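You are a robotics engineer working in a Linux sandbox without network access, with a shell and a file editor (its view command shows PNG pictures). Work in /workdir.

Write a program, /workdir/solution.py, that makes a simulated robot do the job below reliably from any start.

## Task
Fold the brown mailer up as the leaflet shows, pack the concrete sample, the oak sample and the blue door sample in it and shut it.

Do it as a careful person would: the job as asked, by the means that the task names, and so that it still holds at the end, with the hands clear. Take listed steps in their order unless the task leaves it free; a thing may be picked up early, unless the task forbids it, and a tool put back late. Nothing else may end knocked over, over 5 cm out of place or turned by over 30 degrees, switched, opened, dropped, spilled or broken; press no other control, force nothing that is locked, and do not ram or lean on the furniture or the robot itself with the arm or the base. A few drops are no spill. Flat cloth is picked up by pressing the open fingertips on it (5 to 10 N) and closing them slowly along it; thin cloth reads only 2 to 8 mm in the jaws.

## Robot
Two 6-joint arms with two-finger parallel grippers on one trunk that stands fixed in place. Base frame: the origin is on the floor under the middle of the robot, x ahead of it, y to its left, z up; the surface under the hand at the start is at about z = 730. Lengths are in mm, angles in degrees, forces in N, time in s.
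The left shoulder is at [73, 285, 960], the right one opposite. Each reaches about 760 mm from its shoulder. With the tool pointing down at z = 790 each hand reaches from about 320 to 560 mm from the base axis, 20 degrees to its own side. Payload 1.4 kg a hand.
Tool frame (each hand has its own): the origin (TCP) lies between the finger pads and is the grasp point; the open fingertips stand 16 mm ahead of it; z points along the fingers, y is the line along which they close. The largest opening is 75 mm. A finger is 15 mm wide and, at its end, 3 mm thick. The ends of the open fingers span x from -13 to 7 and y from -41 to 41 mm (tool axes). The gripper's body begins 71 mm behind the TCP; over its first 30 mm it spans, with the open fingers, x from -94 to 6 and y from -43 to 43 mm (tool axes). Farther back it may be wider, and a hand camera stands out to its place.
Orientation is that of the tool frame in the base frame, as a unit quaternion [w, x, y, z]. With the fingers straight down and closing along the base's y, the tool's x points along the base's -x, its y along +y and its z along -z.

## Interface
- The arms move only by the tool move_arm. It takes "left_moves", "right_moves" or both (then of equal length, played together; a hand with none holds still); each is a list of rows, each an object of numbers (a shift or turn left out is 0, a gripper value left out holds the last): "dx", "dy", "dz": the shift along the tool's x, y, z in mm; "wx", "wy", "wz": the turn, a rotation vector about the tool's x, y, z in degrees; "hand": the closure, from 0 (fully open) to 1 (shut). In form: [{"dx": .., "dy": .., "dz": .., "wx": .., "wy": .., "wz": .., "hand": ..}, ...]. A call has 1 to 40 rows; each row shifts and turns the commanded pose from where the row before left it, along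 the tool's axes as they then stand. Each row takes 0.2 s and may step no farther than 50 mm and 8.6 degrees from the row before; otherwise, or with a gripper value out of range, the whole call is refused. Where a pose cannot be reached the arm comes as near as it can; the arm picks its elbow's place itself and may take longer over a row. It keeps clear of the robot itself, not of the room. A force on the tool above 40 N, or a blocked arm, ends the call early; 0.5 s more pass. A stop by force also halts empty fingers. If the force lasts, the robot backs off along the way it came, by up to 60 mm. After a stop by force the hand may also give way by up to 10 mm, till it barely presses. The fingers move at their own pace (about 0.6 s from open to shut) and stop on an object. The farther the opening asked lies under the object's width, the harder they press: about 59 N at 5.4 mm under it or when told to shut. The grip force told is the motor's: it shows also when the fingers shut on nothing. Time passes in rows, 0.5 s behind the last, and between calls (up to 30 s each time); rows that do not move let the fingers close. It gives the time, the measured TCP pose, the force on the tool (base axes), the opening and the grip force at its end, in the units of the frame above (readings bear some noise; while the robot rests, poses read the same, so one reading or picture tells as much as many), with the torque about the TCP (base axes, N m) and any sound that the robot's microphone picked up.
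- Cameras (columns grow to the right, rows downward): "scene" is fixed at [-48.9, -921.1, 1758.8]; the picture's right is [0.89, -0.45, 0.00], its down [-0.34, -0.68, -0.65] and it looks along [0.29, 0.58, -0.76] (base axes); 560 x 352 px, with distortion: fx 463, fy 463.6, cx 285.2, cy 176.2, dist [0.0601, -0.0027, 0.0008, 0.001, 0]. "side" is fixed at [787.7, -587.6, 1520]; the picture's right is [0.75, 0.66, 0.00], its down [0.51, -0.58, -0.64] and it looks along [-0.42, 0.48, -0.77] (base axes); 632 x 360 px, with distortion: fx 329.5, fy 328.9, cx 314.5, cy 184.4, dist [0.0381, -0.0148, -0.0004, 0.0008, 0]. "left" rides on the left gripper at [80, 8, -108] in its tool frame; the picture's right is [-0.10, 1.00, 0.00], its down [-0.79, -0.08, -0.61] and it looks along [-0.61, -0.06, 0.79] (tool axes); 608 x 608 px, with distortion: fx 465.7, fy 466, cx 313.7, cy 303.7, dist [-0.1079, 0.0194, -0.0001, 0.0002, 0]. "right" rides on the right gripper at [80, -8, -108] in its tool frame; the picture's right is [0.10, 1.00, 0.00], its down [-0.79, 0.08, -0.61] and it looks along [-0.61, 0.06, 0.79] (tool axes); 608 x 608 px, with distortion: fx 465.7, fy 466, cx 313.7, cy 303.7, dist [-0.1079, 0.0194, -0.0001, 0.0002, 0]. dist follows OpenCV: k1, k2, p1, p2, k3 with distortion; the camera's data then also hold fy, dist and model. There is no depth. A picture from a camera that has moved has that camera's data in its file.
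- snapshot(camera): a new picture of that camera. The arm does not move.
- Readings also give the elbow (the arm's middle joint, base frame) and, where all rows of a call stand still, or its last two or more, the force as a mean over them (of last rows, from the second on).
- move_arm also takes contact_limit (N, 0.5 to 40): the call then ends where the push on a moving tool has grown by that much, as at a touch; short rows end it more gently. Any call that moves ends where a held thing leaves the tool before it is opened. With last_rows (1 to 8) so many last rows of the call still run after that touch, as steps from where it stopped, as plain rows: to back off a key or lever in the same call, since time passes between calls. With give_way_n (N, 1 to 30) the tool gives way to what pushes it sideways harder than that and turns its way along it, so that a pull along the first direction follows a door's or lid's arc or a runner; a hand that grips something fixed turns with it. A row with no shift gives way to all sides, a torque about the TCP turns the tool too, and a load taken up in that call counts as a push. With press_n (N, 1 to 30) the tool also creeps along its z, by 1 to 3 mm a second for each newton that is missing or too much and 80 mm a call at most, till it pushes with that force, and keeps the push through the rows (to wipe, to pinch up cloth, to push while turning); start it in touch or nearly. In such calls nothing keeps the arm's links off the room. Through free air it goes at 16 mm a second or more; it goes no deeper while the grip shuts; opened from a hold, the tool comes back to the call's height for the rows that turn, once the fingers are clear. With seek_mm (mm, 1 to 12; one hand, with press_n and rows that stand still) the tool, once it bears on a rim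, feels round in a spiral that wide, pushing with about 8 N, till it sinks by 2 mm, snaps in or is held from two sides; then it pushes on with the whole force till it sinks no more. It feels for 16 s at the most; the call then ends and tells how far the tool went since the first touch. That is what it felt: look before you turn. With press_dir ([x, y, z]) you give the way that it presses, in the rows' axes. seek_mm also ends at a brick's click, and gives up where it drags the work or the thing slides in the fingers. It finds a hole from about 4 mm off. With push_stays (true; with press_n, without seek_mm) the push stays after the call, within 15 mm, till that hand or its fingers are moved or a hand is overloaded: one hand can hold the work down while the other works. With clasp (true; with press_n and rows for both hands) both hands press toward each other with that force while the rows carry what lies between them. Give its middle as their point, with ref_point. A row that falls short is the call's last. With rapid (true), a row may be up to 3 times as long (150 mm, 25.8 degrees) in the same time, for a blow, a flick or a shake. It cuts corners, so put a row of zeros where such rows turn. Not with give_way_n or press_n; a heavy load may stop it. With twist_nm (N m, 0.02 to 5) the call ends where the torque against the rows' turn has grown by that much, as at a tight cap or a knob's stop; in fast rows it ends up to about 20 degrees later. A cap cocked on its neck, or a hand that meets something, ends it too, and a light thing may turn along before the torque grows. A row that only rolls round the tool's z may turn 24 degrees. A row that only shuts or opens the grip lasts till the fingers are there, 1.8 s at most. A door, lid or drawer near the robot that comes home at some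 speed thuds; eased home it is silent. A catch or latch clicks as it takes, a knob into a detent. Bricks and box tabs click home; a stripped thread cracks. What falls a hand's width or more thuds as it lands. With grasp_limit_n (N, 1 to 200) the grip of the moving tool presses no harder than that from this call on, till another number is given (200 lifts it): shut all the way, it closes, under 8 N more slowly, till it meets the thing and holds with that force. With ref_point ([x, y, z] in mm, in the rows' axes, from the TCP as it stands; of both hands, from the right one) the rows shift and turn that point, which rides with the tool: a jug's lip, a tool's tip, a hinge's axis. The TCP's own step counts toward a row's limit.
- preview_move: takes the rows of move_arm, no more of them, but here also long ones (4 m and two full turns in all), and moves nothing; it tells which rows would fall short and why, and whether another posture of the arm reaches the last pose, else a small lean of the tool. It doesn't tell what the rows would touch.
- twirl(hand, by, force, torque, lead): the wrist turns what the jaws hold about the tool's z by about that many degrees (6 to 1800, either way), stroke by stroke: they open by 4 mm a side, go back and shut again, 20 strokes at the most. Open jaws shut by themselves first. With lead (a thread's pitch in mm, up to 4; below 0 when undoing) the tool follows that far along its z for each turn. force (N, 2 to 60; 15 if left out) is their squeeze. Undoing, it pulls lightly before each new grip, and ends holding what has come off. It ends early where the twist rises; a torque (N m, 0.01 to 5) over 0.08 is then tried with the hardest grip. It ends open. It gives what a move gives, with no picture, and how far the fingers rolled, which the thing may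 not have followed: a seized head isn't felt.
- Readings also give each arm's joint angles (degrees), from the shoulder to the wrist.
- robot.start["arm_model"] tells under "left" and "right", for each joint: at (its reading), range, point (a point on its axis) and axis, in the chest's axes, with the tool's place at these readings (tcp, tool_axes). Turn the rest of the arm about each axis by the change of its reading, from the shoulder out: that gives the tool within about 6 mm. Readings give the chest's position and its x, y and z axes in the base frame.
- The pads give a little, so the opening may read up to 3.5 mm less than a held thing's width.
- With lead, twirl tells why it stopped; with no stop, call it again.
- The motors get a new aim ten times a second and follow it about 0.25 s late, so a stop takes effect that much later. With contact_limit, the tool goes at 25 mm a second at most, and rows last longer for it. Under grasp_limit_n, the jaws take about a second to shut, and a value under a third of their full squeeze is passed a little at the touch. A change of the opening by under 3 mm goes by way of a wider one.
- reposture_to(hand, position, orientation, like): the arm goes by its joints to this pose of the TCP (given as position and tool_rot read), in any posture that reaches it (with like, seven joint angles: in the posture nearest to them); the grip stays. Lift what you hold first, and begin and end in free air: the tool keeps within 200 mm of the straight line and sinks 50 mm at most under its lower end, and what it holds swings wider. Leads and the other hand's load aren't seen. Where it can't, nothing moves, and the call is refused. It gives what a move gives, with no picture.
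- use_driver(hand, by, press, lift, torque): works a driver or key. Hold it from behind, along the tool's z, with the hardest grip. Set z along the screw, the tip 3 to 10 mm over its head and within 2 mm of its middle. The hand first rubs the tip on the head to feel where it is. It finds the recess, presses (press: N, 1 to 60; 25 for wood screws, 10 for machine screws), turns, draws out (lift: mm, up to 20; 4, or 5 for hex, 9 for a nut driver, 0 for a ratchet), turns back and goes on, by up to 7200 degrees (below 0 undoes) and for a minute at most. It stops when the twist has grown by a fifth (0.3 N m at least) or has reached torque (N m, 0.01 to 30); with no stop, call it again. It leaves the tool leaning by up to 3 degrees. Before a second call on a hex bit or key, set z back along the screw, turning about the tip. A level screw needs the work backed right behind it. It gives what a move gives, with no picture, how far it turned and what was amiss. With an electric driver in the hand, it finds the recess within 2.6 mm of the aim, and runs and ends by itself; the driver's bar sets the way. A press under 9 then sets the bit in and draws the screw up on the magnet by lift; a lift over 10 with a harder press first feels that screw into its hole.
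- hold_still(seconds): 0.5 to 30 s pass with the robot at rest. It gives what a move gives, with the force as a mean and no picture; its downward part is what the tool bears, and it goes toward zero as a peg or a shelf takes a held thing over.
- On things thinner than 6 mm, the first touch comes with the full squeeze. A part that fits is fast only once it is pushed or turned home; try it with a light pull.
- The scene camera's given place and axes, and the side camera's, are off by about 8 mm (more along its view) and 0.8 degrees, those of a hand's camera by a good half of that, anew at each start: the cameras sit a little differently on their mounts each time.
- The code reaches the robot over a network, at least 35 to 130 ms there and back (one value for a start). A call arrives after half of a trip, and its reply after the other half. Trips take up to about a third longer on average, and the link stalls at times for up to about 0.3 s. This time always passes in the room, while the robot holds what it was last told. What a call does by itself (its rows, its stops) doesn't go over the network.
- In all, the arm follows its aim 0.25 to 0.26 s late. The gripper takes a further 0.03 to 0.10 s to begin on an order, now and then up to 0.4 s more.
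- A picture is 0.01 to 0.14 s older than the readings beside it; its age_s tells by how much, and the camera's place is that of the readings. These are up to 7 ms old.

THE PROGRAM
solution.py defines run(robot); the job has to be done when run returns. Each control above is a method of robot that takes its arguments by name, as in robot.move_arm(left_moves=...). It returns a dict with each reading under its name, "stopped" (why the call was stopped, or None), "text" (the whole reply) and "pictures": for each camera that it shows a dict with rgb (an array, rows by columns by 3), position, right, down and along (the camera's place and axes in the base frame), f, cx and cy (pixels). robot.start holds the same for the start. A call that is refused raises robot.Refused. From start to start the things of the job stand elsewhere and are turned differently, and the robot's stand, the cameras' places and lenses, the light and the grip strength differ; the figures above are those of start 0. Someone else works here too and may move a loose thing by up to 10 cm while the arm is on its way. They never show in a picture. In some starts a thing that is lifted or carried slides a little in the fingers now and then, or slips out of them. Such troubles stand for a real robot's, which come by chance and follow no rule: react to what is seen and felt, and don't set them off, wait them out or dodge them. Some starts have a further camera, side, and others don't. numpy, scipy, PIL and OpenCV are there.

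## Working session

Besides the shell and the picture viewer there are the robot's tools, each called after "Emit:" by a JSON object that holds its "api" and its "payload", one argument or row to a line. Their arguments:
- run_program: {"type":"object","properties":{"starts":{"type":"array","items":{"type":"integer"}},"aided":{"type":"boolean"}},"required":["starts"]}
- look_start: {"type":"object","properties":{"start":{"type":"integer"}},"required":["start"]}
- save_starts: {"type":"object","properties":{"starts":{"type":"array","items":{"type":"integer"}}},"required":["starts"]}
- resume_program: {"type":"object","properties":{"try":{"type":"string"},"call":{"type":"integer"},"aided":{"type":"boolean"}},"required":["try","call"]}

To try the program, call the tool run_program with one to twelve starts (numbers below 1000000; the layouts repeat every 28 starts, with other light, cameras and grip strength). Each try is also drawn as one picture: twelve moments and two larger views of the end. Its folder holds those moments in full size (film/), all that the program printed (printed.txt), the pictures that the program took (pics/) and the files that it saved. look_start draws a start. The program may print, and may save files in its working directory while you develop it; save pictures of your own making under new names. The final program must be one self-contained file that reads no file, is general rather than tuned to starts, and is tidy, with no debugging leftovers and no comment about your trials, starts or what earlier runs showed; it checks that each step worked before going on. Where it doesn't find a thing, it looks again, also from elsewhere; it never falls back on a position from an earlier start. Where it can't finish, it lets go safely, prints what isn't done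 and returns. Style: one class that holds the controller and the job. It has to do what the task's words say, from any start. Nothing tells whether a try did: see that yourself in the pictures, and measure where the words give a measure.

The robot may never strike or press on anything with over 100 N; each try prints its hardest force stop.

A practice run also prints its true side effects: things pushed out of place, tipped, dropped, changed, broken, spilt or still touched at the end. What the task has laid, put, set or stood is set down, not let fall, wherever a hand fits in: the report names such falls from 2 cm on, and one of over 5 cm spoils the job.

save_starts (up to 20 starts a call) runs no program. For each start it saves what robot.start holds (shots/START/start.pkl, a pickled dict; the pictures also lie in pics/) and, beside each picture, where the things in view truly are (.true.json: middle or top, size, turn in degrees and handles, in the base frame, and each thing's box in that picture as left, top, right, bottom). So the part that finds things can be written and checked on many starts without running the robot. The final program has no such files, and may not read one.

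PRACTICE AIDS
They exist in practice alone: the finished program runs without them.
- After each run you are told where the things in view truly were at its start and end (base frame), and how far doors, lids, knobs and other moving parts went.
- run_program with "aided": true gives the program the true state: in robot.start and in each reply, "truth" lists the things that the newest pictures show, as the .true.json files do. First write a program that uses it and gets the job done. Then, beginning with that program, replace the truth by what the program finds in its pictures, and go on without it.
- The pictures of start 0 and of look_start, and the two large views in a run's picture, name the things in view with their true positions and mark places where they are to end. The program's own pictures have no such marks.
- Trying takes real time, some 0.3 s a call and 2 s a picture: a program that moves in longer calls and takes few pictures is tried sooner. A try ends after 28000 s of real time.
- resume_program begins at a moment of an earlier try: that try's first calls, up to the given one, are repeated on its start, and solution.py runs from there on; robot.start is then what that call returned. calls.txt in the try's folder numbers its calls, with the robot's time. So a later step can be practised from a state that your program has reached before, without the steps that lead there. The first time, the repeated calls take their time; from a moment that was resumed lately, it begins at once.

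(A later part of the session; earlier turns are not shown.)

```bash
cd /workdir/dev && ls -la && wc -l core.py model.py see.py plan.py ctl.py job.py
```

```text
total 1292
drwxr-xr-x 3 agent agent  4096 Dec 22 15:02 .
drwxr-xr-x 7 agent agent  4096 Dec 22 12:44 ..
-rw-r--r-- 1 agent agent  1989 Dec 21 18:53 base.py
-rw-r--r-- 1 agent agent   821 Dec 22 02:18 build.py
-rw-r--r-- 1 agent agent  1168 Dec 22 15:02 c.py
-rw-r--r-- 1 agent agent   671 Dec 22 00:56 c2.py
-rw-r--r-- 1 agent agent   690 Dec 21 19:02 cal1.py
-rw-r--r-- 1 agent agent  2577 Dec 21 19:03 cal2.py
-rw-r--r-- 1 agent agent  3420 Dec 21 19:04 cal3.py
-rw-r--r-- 1 agent agent  8937 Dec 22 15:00 core.py
-rw-r--r-- 1 agent agent  8474 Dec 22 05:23 core_v4.py
-rw-r--r-- 1 agent agent  8761 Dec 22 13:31 core_v7.py
-rw-r--r-- 1 agent agent  8893 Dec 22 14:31 core_v8.py
-rw-r--r-- 1 agent agent 21832 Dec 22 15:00 ctl.py
-rw-r--r-- 1 agent agent 19174 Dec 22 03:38 ctl_v2.py
-rw-r--r-- 1 agent agent 20803 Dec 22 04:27 ctl_v3.py
-rw-r--r-- 1 agent agent 21008 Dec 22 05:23 ctl_v4.py
-rw-r--r-- 1 agent agent 21088 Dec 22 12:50 ctl_v6.py
-rw-r--r-- 1 agent agent 21238 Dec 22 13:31 ctl_v7.py
-rw-r--r-- 1 agent agent 21515 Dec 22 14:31 ctl_v8.py
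-rw-r--r-- 1 agent agent  5571 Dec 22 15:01 devx.py
-rw-r--r-- 1 agent agent  1933 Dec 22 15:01 dry.py
-rw-r--r-- 1 agent agent  2861 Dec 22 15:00 dry20.py
-rw-r--r-- 1 agent agent  2268 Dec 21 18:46 e1.py
-rw-r--r-- 1 agent agent  1827 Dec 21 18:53 e2.py
-rw-r--r-- 1 agent agent    64 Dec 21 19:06 e3.py
-rw-r--r-- 1 agent agent  1082 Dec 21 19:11 e4.py
-rw-r--r-- 1 agent agent  1077 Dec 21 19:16 e5.py
-rw-r--r-- 1 agent agent  1375 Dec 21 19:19 e6.py
-rw-r--r-- 1 agent agent  1443 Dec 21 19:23 e7.py
-rw-r--r-- 1 agent agent   908 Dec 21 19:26 e8.py
-rw-r--r-- 1 agent agent   675 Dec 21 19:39 e9.py
-rw-r--r-- 1 agent agent   244 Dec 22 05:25 ed.py
-rw-r--r-- 1 agent agent  1275 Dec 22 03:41 ev.py
-rw-r--r-- 1 agent agent  1821 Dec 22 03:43 ev2.py
-rw-r--r-- 1 agent agent 93373 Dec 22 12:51 final_a.py
-rw-r--r-- 1 agent agent 94479 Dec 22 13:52 final_b.py
-rw-r--r-- 1 agent agent  4001 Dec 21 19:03 flat.py
-rw-r--r-- 1 agent agent  3680 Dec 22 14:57 g_back.npy
-rw-r--r-- 1 agent agent  1328 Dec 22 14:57 g_ear1.npy
-rw-r--r-- 1 agent agent   752 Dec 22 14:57 g_ear2.npy
-rw-r--r-- 1 agent agent  1808 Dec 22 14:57 g_flat.npy
-rw-r--r-- 1 agent agent   320 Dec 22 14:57 g_side1.npy
-rw-r--r-- 1 agent agent   272 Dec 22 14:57 g_side1R.npy
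-rw-r--r-- 1 agent agent  4304 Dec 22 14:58 g_side2.npy
-rw-r--r-- 1 agent agent 11864 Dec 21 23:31 geo.py
-rw-r--r-- 1 agent agent 42655 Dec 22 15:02 job.py
-rw-r--r-- 1 agent agent 29862 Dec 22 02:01 job_v1.py
-rw-r--r-- 1 agent agent 33083 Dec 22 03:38 job_v2.py
-rw-r--r-- 1 agent agent 36102 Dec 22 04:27 job_v3.py
-rw-r--r-- 1 agent agent 38459 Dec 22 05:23 job_v4.py
-rw-r--r-- 1 agent agent 38060 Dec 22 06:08 job_v5.py
-rw-r--r-- 1 agent agent 39381 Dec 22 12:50 job_v6.py
-rw-r--r-- 1 agent agent 40245 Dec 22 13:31 job_v7.py
-rw-r--r-- 1 agent agent 40942 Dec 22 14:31 job_v8.py
-rw-r--r-- 1 agent agent   433 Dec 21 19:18 k1.py
-rw-r--r-- 1 agent agent   836 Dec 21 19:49 k2.py
-rw-r--r-- 1 agent agent  1933 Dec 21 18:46 kin.py
-rw-r--r-- 1 agent agent  1083 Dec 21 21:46 lay.py
-rw-r--r-- 1 agent agent   661 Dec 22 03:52 lk.py
-rw-r--r-- 1 agent agent  2175 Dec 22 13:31 mc.py
-rw-r--r-- 1 agent agent  5362 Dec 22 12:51 model.py
-rw-r--r-- 1 agent agent  5362 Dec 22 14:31 model_v8.py
-rw-r--r-- 1 agent agent   732 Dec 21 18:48 mont.py
-rw-r--r-- 1 agent agent   604 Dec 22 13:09 mt.py
-rw-r--r-- 1 agent agent   511 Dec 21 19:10 o1.py
-rw-r--r-- 1 agent agent   432 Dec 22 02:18 off.py
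drwxr-xr-x 2 agent agent  4096 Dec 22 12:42 old
-rw-r--r-- 1 agent agent 62433 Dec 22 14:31 ops.pkl
-rw-r--r-- 1 agent agent  3301 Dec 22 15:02 opt20.py
-rw-r--r-- 1 agent agent   799 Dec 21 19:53 p1.py
-rw-r--r-- 1 agent agent   329 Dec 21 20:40 p2.py
-rw-r--r-- 1 agent agent   667 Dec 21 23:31 p3.py
-rw-r--r-- 1 agent agent   554 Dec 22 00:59 p4.py
-rw-r--r-- 1 agent agent  7468 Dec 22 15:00 plan.py
-rw-r--r-- 1 agent agent  5067 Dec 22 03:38 plan_v2.py
-rw-r--r-- 1 agent agent  5131 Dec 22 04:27 plan_v3.py
-rw-r--r-- 1 agent agent  5280 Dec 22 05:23 plan_v4.py
-rw-r--r-- 1 agent agent  6263 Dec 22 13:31 plan_v7.py
-rw-r--r-- 1 agent agent  6263 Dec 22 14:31 plan_v8.py
-rw-r--r-- 1 agent agent  1367 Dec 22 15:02 s0.txt
-rw-r--r-- 1 agent agent   465 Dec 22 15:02 s1.txt
-rw-r--r-- 1 agent agent 13183 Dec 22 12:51 see.py
-rw-r--r-- 1 agent agent 13166 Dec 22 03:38 see_v2.py
-rw-r--r-- 1 agent agent 13278 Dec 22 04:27 see_v3.py
-rw-r--r-- 1 agent agent 13183 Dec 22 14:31 see_v8.py
-rw-r--r-- 1 agent agent  3617 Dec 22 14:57 st20.py
-rw-r--r-- 1 agent agent 56933 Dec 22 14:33 st20_0.pkl
-rw-r--r-- 1 agent agent 41509 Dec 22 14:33 st20_1.pkl
-rw-r--r-- 1 agent agent  2391 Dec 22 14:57 st21.py
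-rw-r--r-- 1 agent agent  2303 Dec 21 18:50 vis.py
-rw-r--r-- 1 agent agent   858 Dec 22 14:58 why.py
-rw-r--r-- 1 agent agent    51 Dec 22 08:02 x.py
-rw-r--r-- 1 agent agent  4457 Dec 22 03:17 x_drag.py
-rw-r--r-- 1 agent agent  1102 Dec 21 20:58 x_front.py
  219 core.py
  120 model.py
  276 see.py
  112 plan.py
  405 ctl.py
  803 job.py
 1935 total
```

```bash
cd /workdir/dev && cat core.py model.py
```

```text
"""Fold the brown mailer, pack the three samples in it and shut it.

The hands' cameras first sight the flat blank to learn the arms' errors. After each step a model of the mailer's
panels is fitted to new pictures, and the step is repeated till it is seen, felt or heard to be done.
"""
import re
from contextlib import suppress
from itertools import product

import cv2
import numpy as np
from scipy.ndimage import map_coordinates
from scipy.spatial.distance import cdist
from scipy.spatial.transform import Rotation

HANDS = ("left", "right")
JOINTS = [0, 1, 3, 4, 5, 6]
TABLE = 730.0
CARD = 3.0
TIP = np.array([0.0, 0.0, 16.0])
CAMERA = np.array([80.0, 0.0, -108.0])
EX, EY, EZ = np.eye(3)


def unit(v):
    v = np.asarray(v, float)
    return v / np.linalg.norm(v)


def limited(v, most):
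    return v * min(1, most / (np.linalg.norm(v) + 1e-9))


def rot(axis, degrees):
    x, y, z = axis
    k = np.array([[0, -z, y], [z, 0, -x], [-y, x, 0]])
    a = np.radians(degrees)
    return np.eye(3) + np.sin(a) * k + (1 - np.cos(a)) * (k @ k)


def from_rotvec(v):
    angle = np.linalg.norm(v)
    return rot(np.asarray(v) / angle, angle) if angle > 1e-12 else np.eye(3)


def to_rotvec(m):
    v = np.array([m[2, 1] - m[1, 2], m[0, 2] - m[2, 0], m[1, 0] - m[0, 1]]) / 2
    s, c = np.linalg.norm(v), (np.trace(m) - 1) / 2
    if c < -0.9:
        return np.degrees(Rotation.from_matrix(m).as_rotvec())
    return np.degrees(v * (np.arctan2(s, c) / s if s > 1e-12 else 1.0))


def from_quat(q):
    return Rotation.from_quat([q[1], q[2], q[3], q[0]]).as_matrix()


def nearest_rotation(m):
    u, _, v = np.linalg.svd(m)
    return u @ v


def tool_axes(z, x):
    """The tool orientation whose fingers point along z, with the camera's side toward x."""
    z = unit(z)
    x = unit(np.asarray(x, float) - z * np.dot(x, z))
    return np.column_stack([x, np.cross(z, x), z])


def leaning(toward_x, toward_y, camera):
    """Fingers down, their ends leaning by these angles, with the camera's side at this bearing."""
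    z = unit([np.tan(np.radians(toward_x)), np.tan(np.radians(toward_y)), -1])
    side = rot(EZ, camera) @ EX
    return tool_axes(z, side - (z - EZ) * (z @ side) / (1 - z[2]))


def wrap(degrees):
    return (degrees + 180) % 360 - 180


def cross(a, b):
    return np.stack([a[..., 1] * b[..., 2] - a[..., 2] * b[..., 1],
                     a[..., 2] * b[..., 0] - a[..., 0] * b[..., 2],
                     a[..., 0] * b[..., 1] - a[..., 1] * b[..., 0]], -1)


# Errors of an arm: joint zeros (6), camera turn and shift (3, 3), base turn and shift (3, 3),
# joint give per N m of weight (6).
ERROR_MEAN = np.r_[np.zeros(18), 0, 0.035, 0.015, 0.3, 0.45, 0.1]
ERROR_SPREAD = np.r_[0.6, 0.8, 0.7, 2.0, 2.0, 3.0, [0.4] * 3, [3.5] * 3, 0.5, 1.0, 0.1, [15.0] * 3,
                     0.001, 0.015, 0.02, 0.15, 0.25, 0.1]
PLAY = np.array([0, 0, 0, 0.11, 0.1, 0.05])
SOFTNESS = 1 / np.array([5.0, 5.3, 6.0, 0.32, 0.23, 0.19])
LINK_KG = np.array([1.3, 0.9, 0.45, 0.4, 0.65])


def make_arm(model, chest):
    """The arm's model. Its elbow is kept from stretching fully."""
    axes, ranges = np.array(model["axis"])[JOINTS], np.array(model["range"], float)[JOINTS]
    ranges[2, 0] += 14
    return dict(at=np.array(model["at"])[JOINTS], range=ranges,
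                point=np.array(model["point"])[JOINTS] + chest,
                axis=axes / np.linalg.norm(axes, axis=1)[:, None],
                tcp=np.array(model["tcp"]) + chest,
                tool=nearest_rotation(np.array(model["tool_axes"]).T), error=ERROR_MEAN.copy())


def forward(arm, q):
    """TCP, tool axes, joint points and joint axes as the motors would read them."""
    turn, shift = np.eye(3), np.zeros(3)
    points, axes = np.empty((6, 3)), np.empty((6, 3))
    for k in range(6):
        points[k], axes[k] = turn @ arm["point"][k] + shift, turn @ arm["axis"][k]
        turn = turn @ rot(arm["axis"][k], q[k] - arm["at"][k])
        shift = points[k] - turn @ arm["point"][k]
    return turn @ arm["tcp"] + shift, turn @ arm["tool"], points, axes


def weight_torque(tcp, tool, points, axes):
    centres = np.vstack([(points[1:4] + points[2:5]) / 2, points[5], tcp + tool @ [-40, 0, -95]])
    torque = np.zeros(6)
    for k, (kg, centre) in enumerate(zip(LINK_KG, centres)):
        arm, axis = centre - points[:k + 2], axes[:k + 2]
        torque[:k + 2] -= 9.81e-3 * kg * (axis[:, 0] * arm[:, 1] - axis[:, 1] * arm[:, 0])
    return torque


def true_forward(arm, q, error=None):
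    """As forward, but where the arm really is."""
    e = arm["error"] if error is None else error
    torque = weight_torque(*forward(arm, q))
    tcp, tool, points, axes = forward(arm, q + e[:6] + e[18:24] * torque + PLAY * np.tanh(torque / 0.03))
    turn = from_rotvec(e[12:15])
    shift = arm["point"][0] + e[15:18] - turn @ arm["point"][0]
    return turn @ tcp + shift, turn @ tool, points @ turn.T + shift, axes @ turn.T


# Balls that cover a hand: their middles in the tool's axes, from the shut fingertips, and their radii.
HAND_BALLS = np.array([[1, 0, -6, 6], [-7, 0, -22, 14], [-17, 0, -45, 23], [-55, 0, -70, 25],
                       [-18, 22, -93, 28], [-18, -22, -93, 28], [-70, 22, -93, 28], [-70, -22, -93, 28],
                       [-44, 0, -135, 33], [-44, 0, -182, 38], [15, 0, -132, 14], [45, 0, -132, 14],
                       [86, 0, -131, 26], *([x, y, -90, 12] for x in (-86, -2) for y in (-42, 42))], float)


def balls(points, radius):
    return np.c_[points, np.broadcast_to(radius, len(points))]


def hand_balls(tip, tool, opening=0.0):
    cover = np.vstack([HAND_BALLS, *(HAND_BALLS[:2] + [0, y, 0, 0] for y in (opening / 2, -opening / 2))])
    return balls(cover[:, :3] @ tool.T + tip, cover[:, 3])


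def arm_balls(arm, q, opening=0.0):
    """Balls (x, y, z, radius) that cover the hand, the forearm and the upper arm."""
    tcp, tool, points, _ = true_forward(arm, q)
    steps = np.linspace(0, 1, 5)[:, None]
    fore = np.vstack([points[2] + (points[3] - points[2]) * steps, points[4]])
    upper = np.vstack([points[0], points[1] + (points[2] - points[1]) * steps[:4]])
    return hand_balls(tcp + tool @ TIP, tool, opening), balls(fore, 42), balls(upper, 42)


def gaps(these, others):
    """How far each ball stays from the nearest of the others."""
    return (cdist(these[:, :3], others[:, :3]) - others[:, 3]).min(1) - these[:, 3]


def own_gaps(fingers, fore, upper):
    """How far a hand stays from its upper arm, and the hand and forearm from the plate that the arms stand on."""
    x, y, z, radius = np.vstack([fingers, fore]).T
    off_plate = np.linalg.norm(np.maximum([x - 163, np.abs(y) - 450, np.abs(z - 835) - 32], 0), axis=0)
    return np.r_[gaps(fingers, upper), off_plate - radius]


def inverse(arm, tcp, tool, seed, model=true_forward, steps=40):
    """Joint readings that bring the tool to a pose, and what is left over in mm."""
    q = np.array(seed, float)
    low, high = arm["range"][:, 0] + 1.5, arm["range"][:, 1] - 1.5
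    for _ in range(steps):
        at, axes_now, points, axes = model(arm, q)
        miss = np.r_[tcp - at, 120 * np.radians(to_rotvec(tool @ axes_now.T))]
        if np.linalg.norm(miss) < 0.05:
            break
        jac, free = np.vstack([cross(axes, at - points).T, 120 * axes.T]), np.ones(6, bool)
        while True:
            step = np.degrees(np.linalg.solve((jac * free).T @ (jac * free) + 30 * np.eye(6), (jac * free).T @ miss))
            stuck = free & (((q <= low) & (step < 0)) | ((q >= high) & (step > 0)))
            if not stuck.any():
                break
            free &= ~stuck
        if np.abs(step).max() < 0.002:
            break
        q = np.clip(q + step * min(1, 25 / np.abs(step).max()), low, high)
    return q, np.linalg.norm(miss)


def make_camera(picture):
    return dict(rgb=picture.get("rgb"), at=np.array(picture["position"], float),
                axes=nearest_rotation(np.column_stack([picture["right"], picture["down"], picture["along"]])),
                f=np.array([picture["f"], picture.get("fy", picture["f"])]),
                c=np.array([picture["cx"], picture["cy"]]),
                dist=np.array(picture.get("dist", np.zeros(5)), float))


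def project(cam, points):
    local = (np.asarray(points, float) - cam["at"]) @ cam["axes"]
    depth = np.maximum(local[..., 2], 0.25 * np.hypot(local[..., 0], local[..., 1]) + 1e-3)
    x, y = local[..., 0] / depth, local[..., 1] / depth
    k1, k2, p1, p2, k3 = cam["dist"]
    r2 = np.minimum(x * x + y * y, 1.8)
    gain = 1 + r2 * (k1 + r2 * (k2 + r2 * k3))
    return np.stack([x * gain + 2 * p1 * x * y + p2 * (r2 + 2 * x * x),
                     y * gain + p1 * (r2 + 2 * y * y) + 2 * p2 * x * y], -1) * cam["f"] + cam["c"]


def moved(cam, x, about=None):
    turn = from_rotvec(x[:3])
    about = cam["at"] if about is None else about
    return dict(cam, axes=turn @ cam["axes"], at=about + turn @ (cam["at"] - about) + x[3:6])


# The blank, in its own frame: x from the floor's middle toward the lid, y to the left, z up from the table.
# Each panel: parent, a point on its crease, the crease's axis, and its outline while flat.
HINGE_Z = CARD / 2


def blank_panels():
    def both(half):
        return half + [(x, -y) for x, y in reversed(half)]

    panels = {
        "floor": (None, (0, 0), None, both([(-61.5, 103.4), (61.5, 103.4)])),
        "front": ("floor", (-61.5, 0), EY, both([(-123.3, 1), (-126.5, 7.8), (-134.2, 11), (-134.2, 100),
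                                                 (-61.5, 100)])),
        "back": ("floor", (61.5, 0), -EY, both([(61.5, 100), (134.3, 100)])),
        "lid": ("back", (134.3, 0), -EY, both([(134.3, 92.5), (254, 92.5)])),
        "tuck": ("lid", (254, 0), -EY, both([(254, 87.2), (296, 87.2), (308, 84), (316.5, 75.5), (319.7, 64)])),
    }
    ear = [(64.5, 100), (64.5, 152.4), (68.2, 156.4), (116.8, 156.4), (129.8, 131.9), (131.8, 100)]
    for side, s in (("left", 1), ("right", -1)):
        for name, parent, y, outline in (
                ("front ear", "front", 100, [(-x, y) for x, y in reversed(ear)]),
                ("back ear", "back", 100, ear),
                ("outer", "floor", 103.4, [(-62.6, 103.4), (-62.6, 176.2), (62.6, 176.2), (62.6, 103.4)]),
                ("top", side + " outer", 176.3, [(-58.6, 176.3), (-58.4, 183.3), (58.4, 183.3), (58.6, 176.3)]),
                ("inner", side + " top", 183.3, [(-58.4, 183.3), (-55.7, 252.9), (55.7, 252.9), (58.4, 183.3)]),
                ("wing", "lid", 92.5, [(136.5, 92.5), (137, 100.4), (148.8, 122.9), (165, 139.9), (186.5, 155.4),
                                       (224.3, 155.4), (246, 92.5)])):
            panels[side + " " + name] = (parent, (0, s * y), s * EX, [(x, s * y) for x, y in outline][::s])
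    return {name: dict(parent=parent, point=np.array([*point, HINGE_Z]), axis=axis, outline=np.array(outline, float))
            for name, (parent, point, axis, outline) in panels.items()}


PANELS = blank_panels()


def panel_frames(angles):
    """Turn and shift of each panel, in the blank's frame, for these crease angles."""
    frames = {}
    for name, panel in PANELS.items():
        if panel["parent"] is None:
            frames[name] = np.eye(3), np.zeros(3)
        else:
            turn, shift = frames[panel["parent"]]
            fold = turn @ rot(panel["axis"], angles.get(name, 0.0))
            frames[name] = fold, turn @ panel["point"] + shift - fold @ panel["point"]
    return frames


def box_frame(pose):
    return rot(EZ, pose[2]), np.array([pose[0], pose[1], TABLE])


def placed(points, pose, folds):
    """Points given for each panel of the flat blank, in the base frame."""
    turn, shift = box_frame(pose)
    return np.concatenate([points[name] @ r.T + t for name, (r, t) in panel_frames(folds).items()]) @ turn.T + shift


def depth_in(outline, point):
    return cv2.pointPolygonTest(outline.astype(np.float32), (float(point[0]), float(point[1])), True)


def on_blank(point, margin=0.0):
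    return any(depth_in(panel["outline"], point) > -margin for panel in PANELS.values())


def sides(outline):
    return zip(outline, np.roll(outline, -1, 0))


def rim_points(outline, step):
    return np.array([[*(a + (b - a) * u), HINGE_Z] for a, b in sides(outline)
                     for u in np.linspace(0, 1, int(np.linalg.norm(b - a) / step) + 1, endpoint=False)])


def cover_points(outline, step=11.0):
    low, high = outline.min(0) + step, outline.max(0)
    within = [(x, y, HINGE_Z) for x in np.arange(low[0], high[0], step) for y in np.arange(low[1], high[1], step)
              if depth_in(outline, (x, y)) > step / 2]
    return np.array([*rim_points(outline, step), *within])


def edge_points(outline, step=4.0):
    """Points along a panel's edges, each with one a little farther on and one on the panel's inner face."""
    points = []
    for a, b in sides(outline):
        length = np.linalg.norm(b - a)
        along = np.array([*(b - a) / length, 0])
        for u in np.linspace(2.5, length - 2.5, int(length / step) if length >= 9 else 0):
            point = np.array([*a, HINGE_Z]) + u * along
            on_tab = abs(point[1]) > 250 and 18 < abs(point[0]) < 47
            if not on_tab:
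                points.append([point, point + along, point + HINGE_Z * EZ])
    return np.array(points)


def flat_rim():
    """Points on the flat blank's outline, with their outward normals."""
    edges = np.concatenate(list(EDGES.values()))
    normals = cross(EZ, edges[:, 1] - edges[:, 0])
    free = [not on_blank(point, 1.5) for point in edges[:, 0] + 5 * normals]
    return edges[free, 2], normals[free]


COVER = {name: cover_points(panel["outline"]) for name, panel in PANELS.items()}
OUTLINES = {name: rim_points(panel["outline"], 40) for name, panel in PANELS.items()}
OUTLINE_ENDS = np.cumsum([len(points) for points in OUTLINES.values()])[:-1]
EDGES = {name: edge_points(panel["outline"]) for name, panel in PANELS.items()}
RIM, RIM_NORMALS = flat_rim()
SAMPLE = np.array([[x, y, z] for z in (16, 0) for x, y in ((37.5, 24), (-37.5, 24), (-37.5, -24), (37.5, -24))])
SAMPLE_COLOURS = {"concrete": "grey", "oak": "card", "blue": "blue"}


def sample_corners(pose, grown=(0, 0)):
    turn, shift = box_frame(pose)
    return (SAMPLE + np.sign(SAMPLE) * [*grown, 0]) @ turn.T + shift
```

```bash
cd /workdir/dev && cat plan.py
```

```text
# ---- the plan. A lean is the fingers' tilt toward the box's x and y, and the bearing of the camera's side.
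NO_PUSH = np.zeros(3)
SHUT, OPEN = 0.0, 75.0
OTHER = {"left": "right", "right": "left"}
SIGN = {"left": 1, "right": -1}
# The joint postures from which the hands' cameras watch the box, and those from which the left one scans the bench.
LOOKOUTS = {"left": np.array([37.0, -8, 90, 77, 84, -16]), "right": np.array([-6.0, -17, 97, 84, 72, -57])}
BENCH_VIEWS = np.array([[40.0, -10, 110, 80, 90, 45], [20, -20, 115, 75, 110, 85], [5, -20, 80, 80, 65, 100],
                        [0, -20, 115, 75, 90, -100], [-15, -20, 90, 75, 85, -100], [30, 5, 75, 70, 85, 0]])
# The work is done before the robot's middle or, where other things stand there, farther right. A site has
#   stations: where the box stands for each part of the work; passes: poses that it keeps to while it turns
#   swept: the circles that the card sweeps; bounds: bearings and distances beyond which the hands travel high
#   holding: where and how the left hand holds the blank while the back wall rises
#   picker: the hand that moves the samples; views: further postures from which the right camera scans the bench
#   parking: the x and y of places to set samples aside, and those x that leave room for each other
#   handy: where the picker can grasp a sample however it is turned.
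SITES = (
    dict(stations={"flat": (392, -90, -97), "back": (410, -65, -70), "right back ear": (440, -100, -29),
                   "left back ear": (440, -100, 27), "first side": (430, -130, 0), "second side": (430, -130, 0),
                   "packing": (385, -40, 0)},
         passes=(), swept=(((440, -100), 275), ((385, -145), 286)), bounds=((0, 640), (90, 250)),
         holding=((-30, 215), (53, 10, 255)), picker="left", views=(),
         parking=(range(264, 660, 12), range(-100, 240, 10), (360, 456, 552)), handy=(410, 140)),
    dict(stations={"flat": (384, -180, -99), "back": (445, -145, -99), "right back ear": (345, -247, -25),
                   "left back ear": (400, -242, 9), "first side": (426, -172, 18), "second side": (430, -170, -12),
                   "packing": (360, -58, -12)},
         passes=((350, -245, -72),), swept=(((385, -230), 275), ((400, -150), 320), ((350, -380), 230)),
         bounds=((0, 560), (45, 430), (-45, 715)),
         holding=((-30, -215), (45, -5, 180)), picker="right",
         views=np.array([[-75.0, 0, 85, 75, 75, 0], [-100, -10, 100, 75, 90, 0]]),
         parking=(range(-60, 200, 12), range(-760, -640, 10), (-48, 60, 168)), handy=(420, -160)),
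)
BLANK_MIDDLE = np.array([55.0, 0.0, 0.0])
PRESS_SPOTS = np.array([[x, y, CARD + 2] for x in range(-120, 311, 20) for y in range(-240, 241, 20)
                        if all(on_blank((x + dx, y + dy), 3) for dx in (-12, 12) for dy in (-12, 12))], float)
TIP_CORNERS = np.array([[x, s * y, z] for x, y, z in ((6.5, 2.5, 0), (-3, 2.5, 0), (-12, 3.5, -5)) for s in (1, -1)])
# Card springs back, so each crease is bent far past square and held there for some seconds.
DWELL = 5.0
# The ears in turn: the station, the ear's side and wall, and the lean of the hand that holds the blank.
EARS = (("right back ear", "right", "back", (18, -15, 240)), ("right back ear", "left", "front", (5, 10, 120)),
        ("left back ear", "right", "front", (5, -10, 210)), ("left back ear", "left", "back", (5, 10, 120)))
# An ear's sweep: its angle, the angle that its wall gives way to, and the hand's lean for each ear.
EAR_SWEEP = ((0, 78), (25, 82), (55, 84), (75, 83), (95, 81), (125, 76), (143, 74), (156, 72.5))
EAR_LEANS = {
    "right back ear": [(-24, 40, 165), (0, 42, 150), (16, 40, 135), (24, 34, 120), (32, 32, 120), (40, 32, 120),
                       (45, 30, 120), (47, 29, 120)],
    "left back ear": [(-24, -48, 165), (0, -50, 180), (24, -56, 180), (44, -55, 180), (48, -42, 165), (42, -34, 140),
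                      (40, -36, 124), (37, -34, 115)],
    "right front ear": [(24, 24, 105), (20, 20, 105), (14, 16, 105), (10, 16, 105), (8, 16, 105), (4, 16, 105),
                        (2, 16, 105), (0, 16, 105)],
}
EAR_LEANS["left front ear"] = [(x, -y, 360 - camera) for x, y, camera in EAR_LEANS["right front ear"]]
# A side's roll: the angles of its outer wall, top and inner wall, how far up the inner wall the leading fingertip
# lies, its push and its x, the hand's lean along and across the box, and the y of the trailing fingertip.
ROLL_SWEEP = ((3, 8, 14, 56, 0, 0, 20, 48, 0), (25, 9, 18, 56, 0, 4, 30, 48, 0), (50, 9, 20, 48, 1, 8, 38, 48, 0),
              (72, 8, 18, 34, 2, 10, 42, 46, 0), (88, 8, 18, 26, 2, 12, 42, 44, 104),
              (90, 25, 22, 26, 4, 12, 42, 42, 110), (90, 52, 24, 30, 4, 12, 42, 38, 105),
              (90, 78, 26, 36, 4, 12, 40, 30, 101), (90, 88, 36, 42, 3, 12, 40, 20, 102),
              (90, 90, 55, 48, 1, 12, 40, 8, 104), (90, 90, 70, 52, 0, 12, 40, 0, 108))
# The angles of the finished tray's creases.
TRAY = {"front": 86, "back": 87, "lid": -5}
SIDE_WALL = {side: {f"{side} {part}": angle for part, angle in (("outer", 90), ("top", 83), ("inner", 97),
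                                                                ("front ear", 90), ("back ear", 90))} for side in HANDS}
OPEN_BOX = {**TRAY, **SIDE_WALL["left"], **SIDE_WALL["right"]}
# A wing's sweep: its angle, how far out the fingertips touch it, and the hand's lean along and across the box.
WING_SWEEP = ((0, 47, 6, -42), (25, 48, 6, -40), (50, 49, 6, -34), (75, 48, 10, -28), (100, 46, 16, -26),
              (125, 46, 26, -26), (150, 46, 40, -26), (174, 46, 48, -30))
# The lid's sweep: the angles of the lid and the tuck flap, how far down the flap the leading fingertip lies, the
# hand's lean, how far the trailing finger stays off the lid, and the push along the box and down.
LID_SWEEP = ((20, 68, 42, 24, 18, 1, 1), (33, 90, 40, 22, 12, 1.5, 2), (44, 109, 38, 22, 6, 2.5, 3),
             (53, 114, 36, 22, 1, 2, 3), (64, 113, 32, 16, -1, 0, 3.5), (73, 107, 25, 10, -2, -2, 4.5),
             (79, 99, 18, 7, -2, -3.5, 5.5))
# The lean of the fingers along a sample as it goes into the box, and where across the box each in turn is set down.
PACKING_LEAN = 28
SLOTS = (-37, 35, -2.7)


def raised(pose, by):
    return pose[0] + by * EZ, pose[1], NO_PUSH


def backed(pose, by):
    return pose[0] - by * pose[1][:, 2], pose[1], NO_PUSH


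def panel_point(panel, point, folds):
    turn, shift = panel_frames(folds)[panel]
    return turn @ point + shift


def face_point(panel, xy, folds, lean, gap=0.0):
    """Where the shut fingertips stand when they touch a panel's outer face at a place."""
    turn, shift = panel_frames(folds)[panel]
    normal = turn[:, 2]
    return turn @ [*xy, 0] + shift - normal * ((TIP_CORNERS @ leaning(*lean).T @ normal).max() + gap)


def grasp_pose(place, style, z=TABLE):
    """The pose of the fingertips round a sample, for a style: the end they come from, their lean and their tilt."""
    end, lean, tilt = style
    turn = rot(EZ, place[2] + end)
    return np.array([*place[:2], z + 6]) + turn @ [3, 0, 0], turn @ rot(EX, tilt) @ leaning(lean, 0, 180), NO_PUSH


def room_to_work(place, site):
    """How far a sample stays from where the blank will pass."""
    corners = sample_corners(place)[:4, :2]
    return min(np.linalg.norm(corners - centre, axis=1).min() - radius for centre, radius in site["swept"])


def footprint(place, grown):
    return paint(MAP.shape[:2], [cells(sample_corners(place, grown)[:4])]) > 0
```

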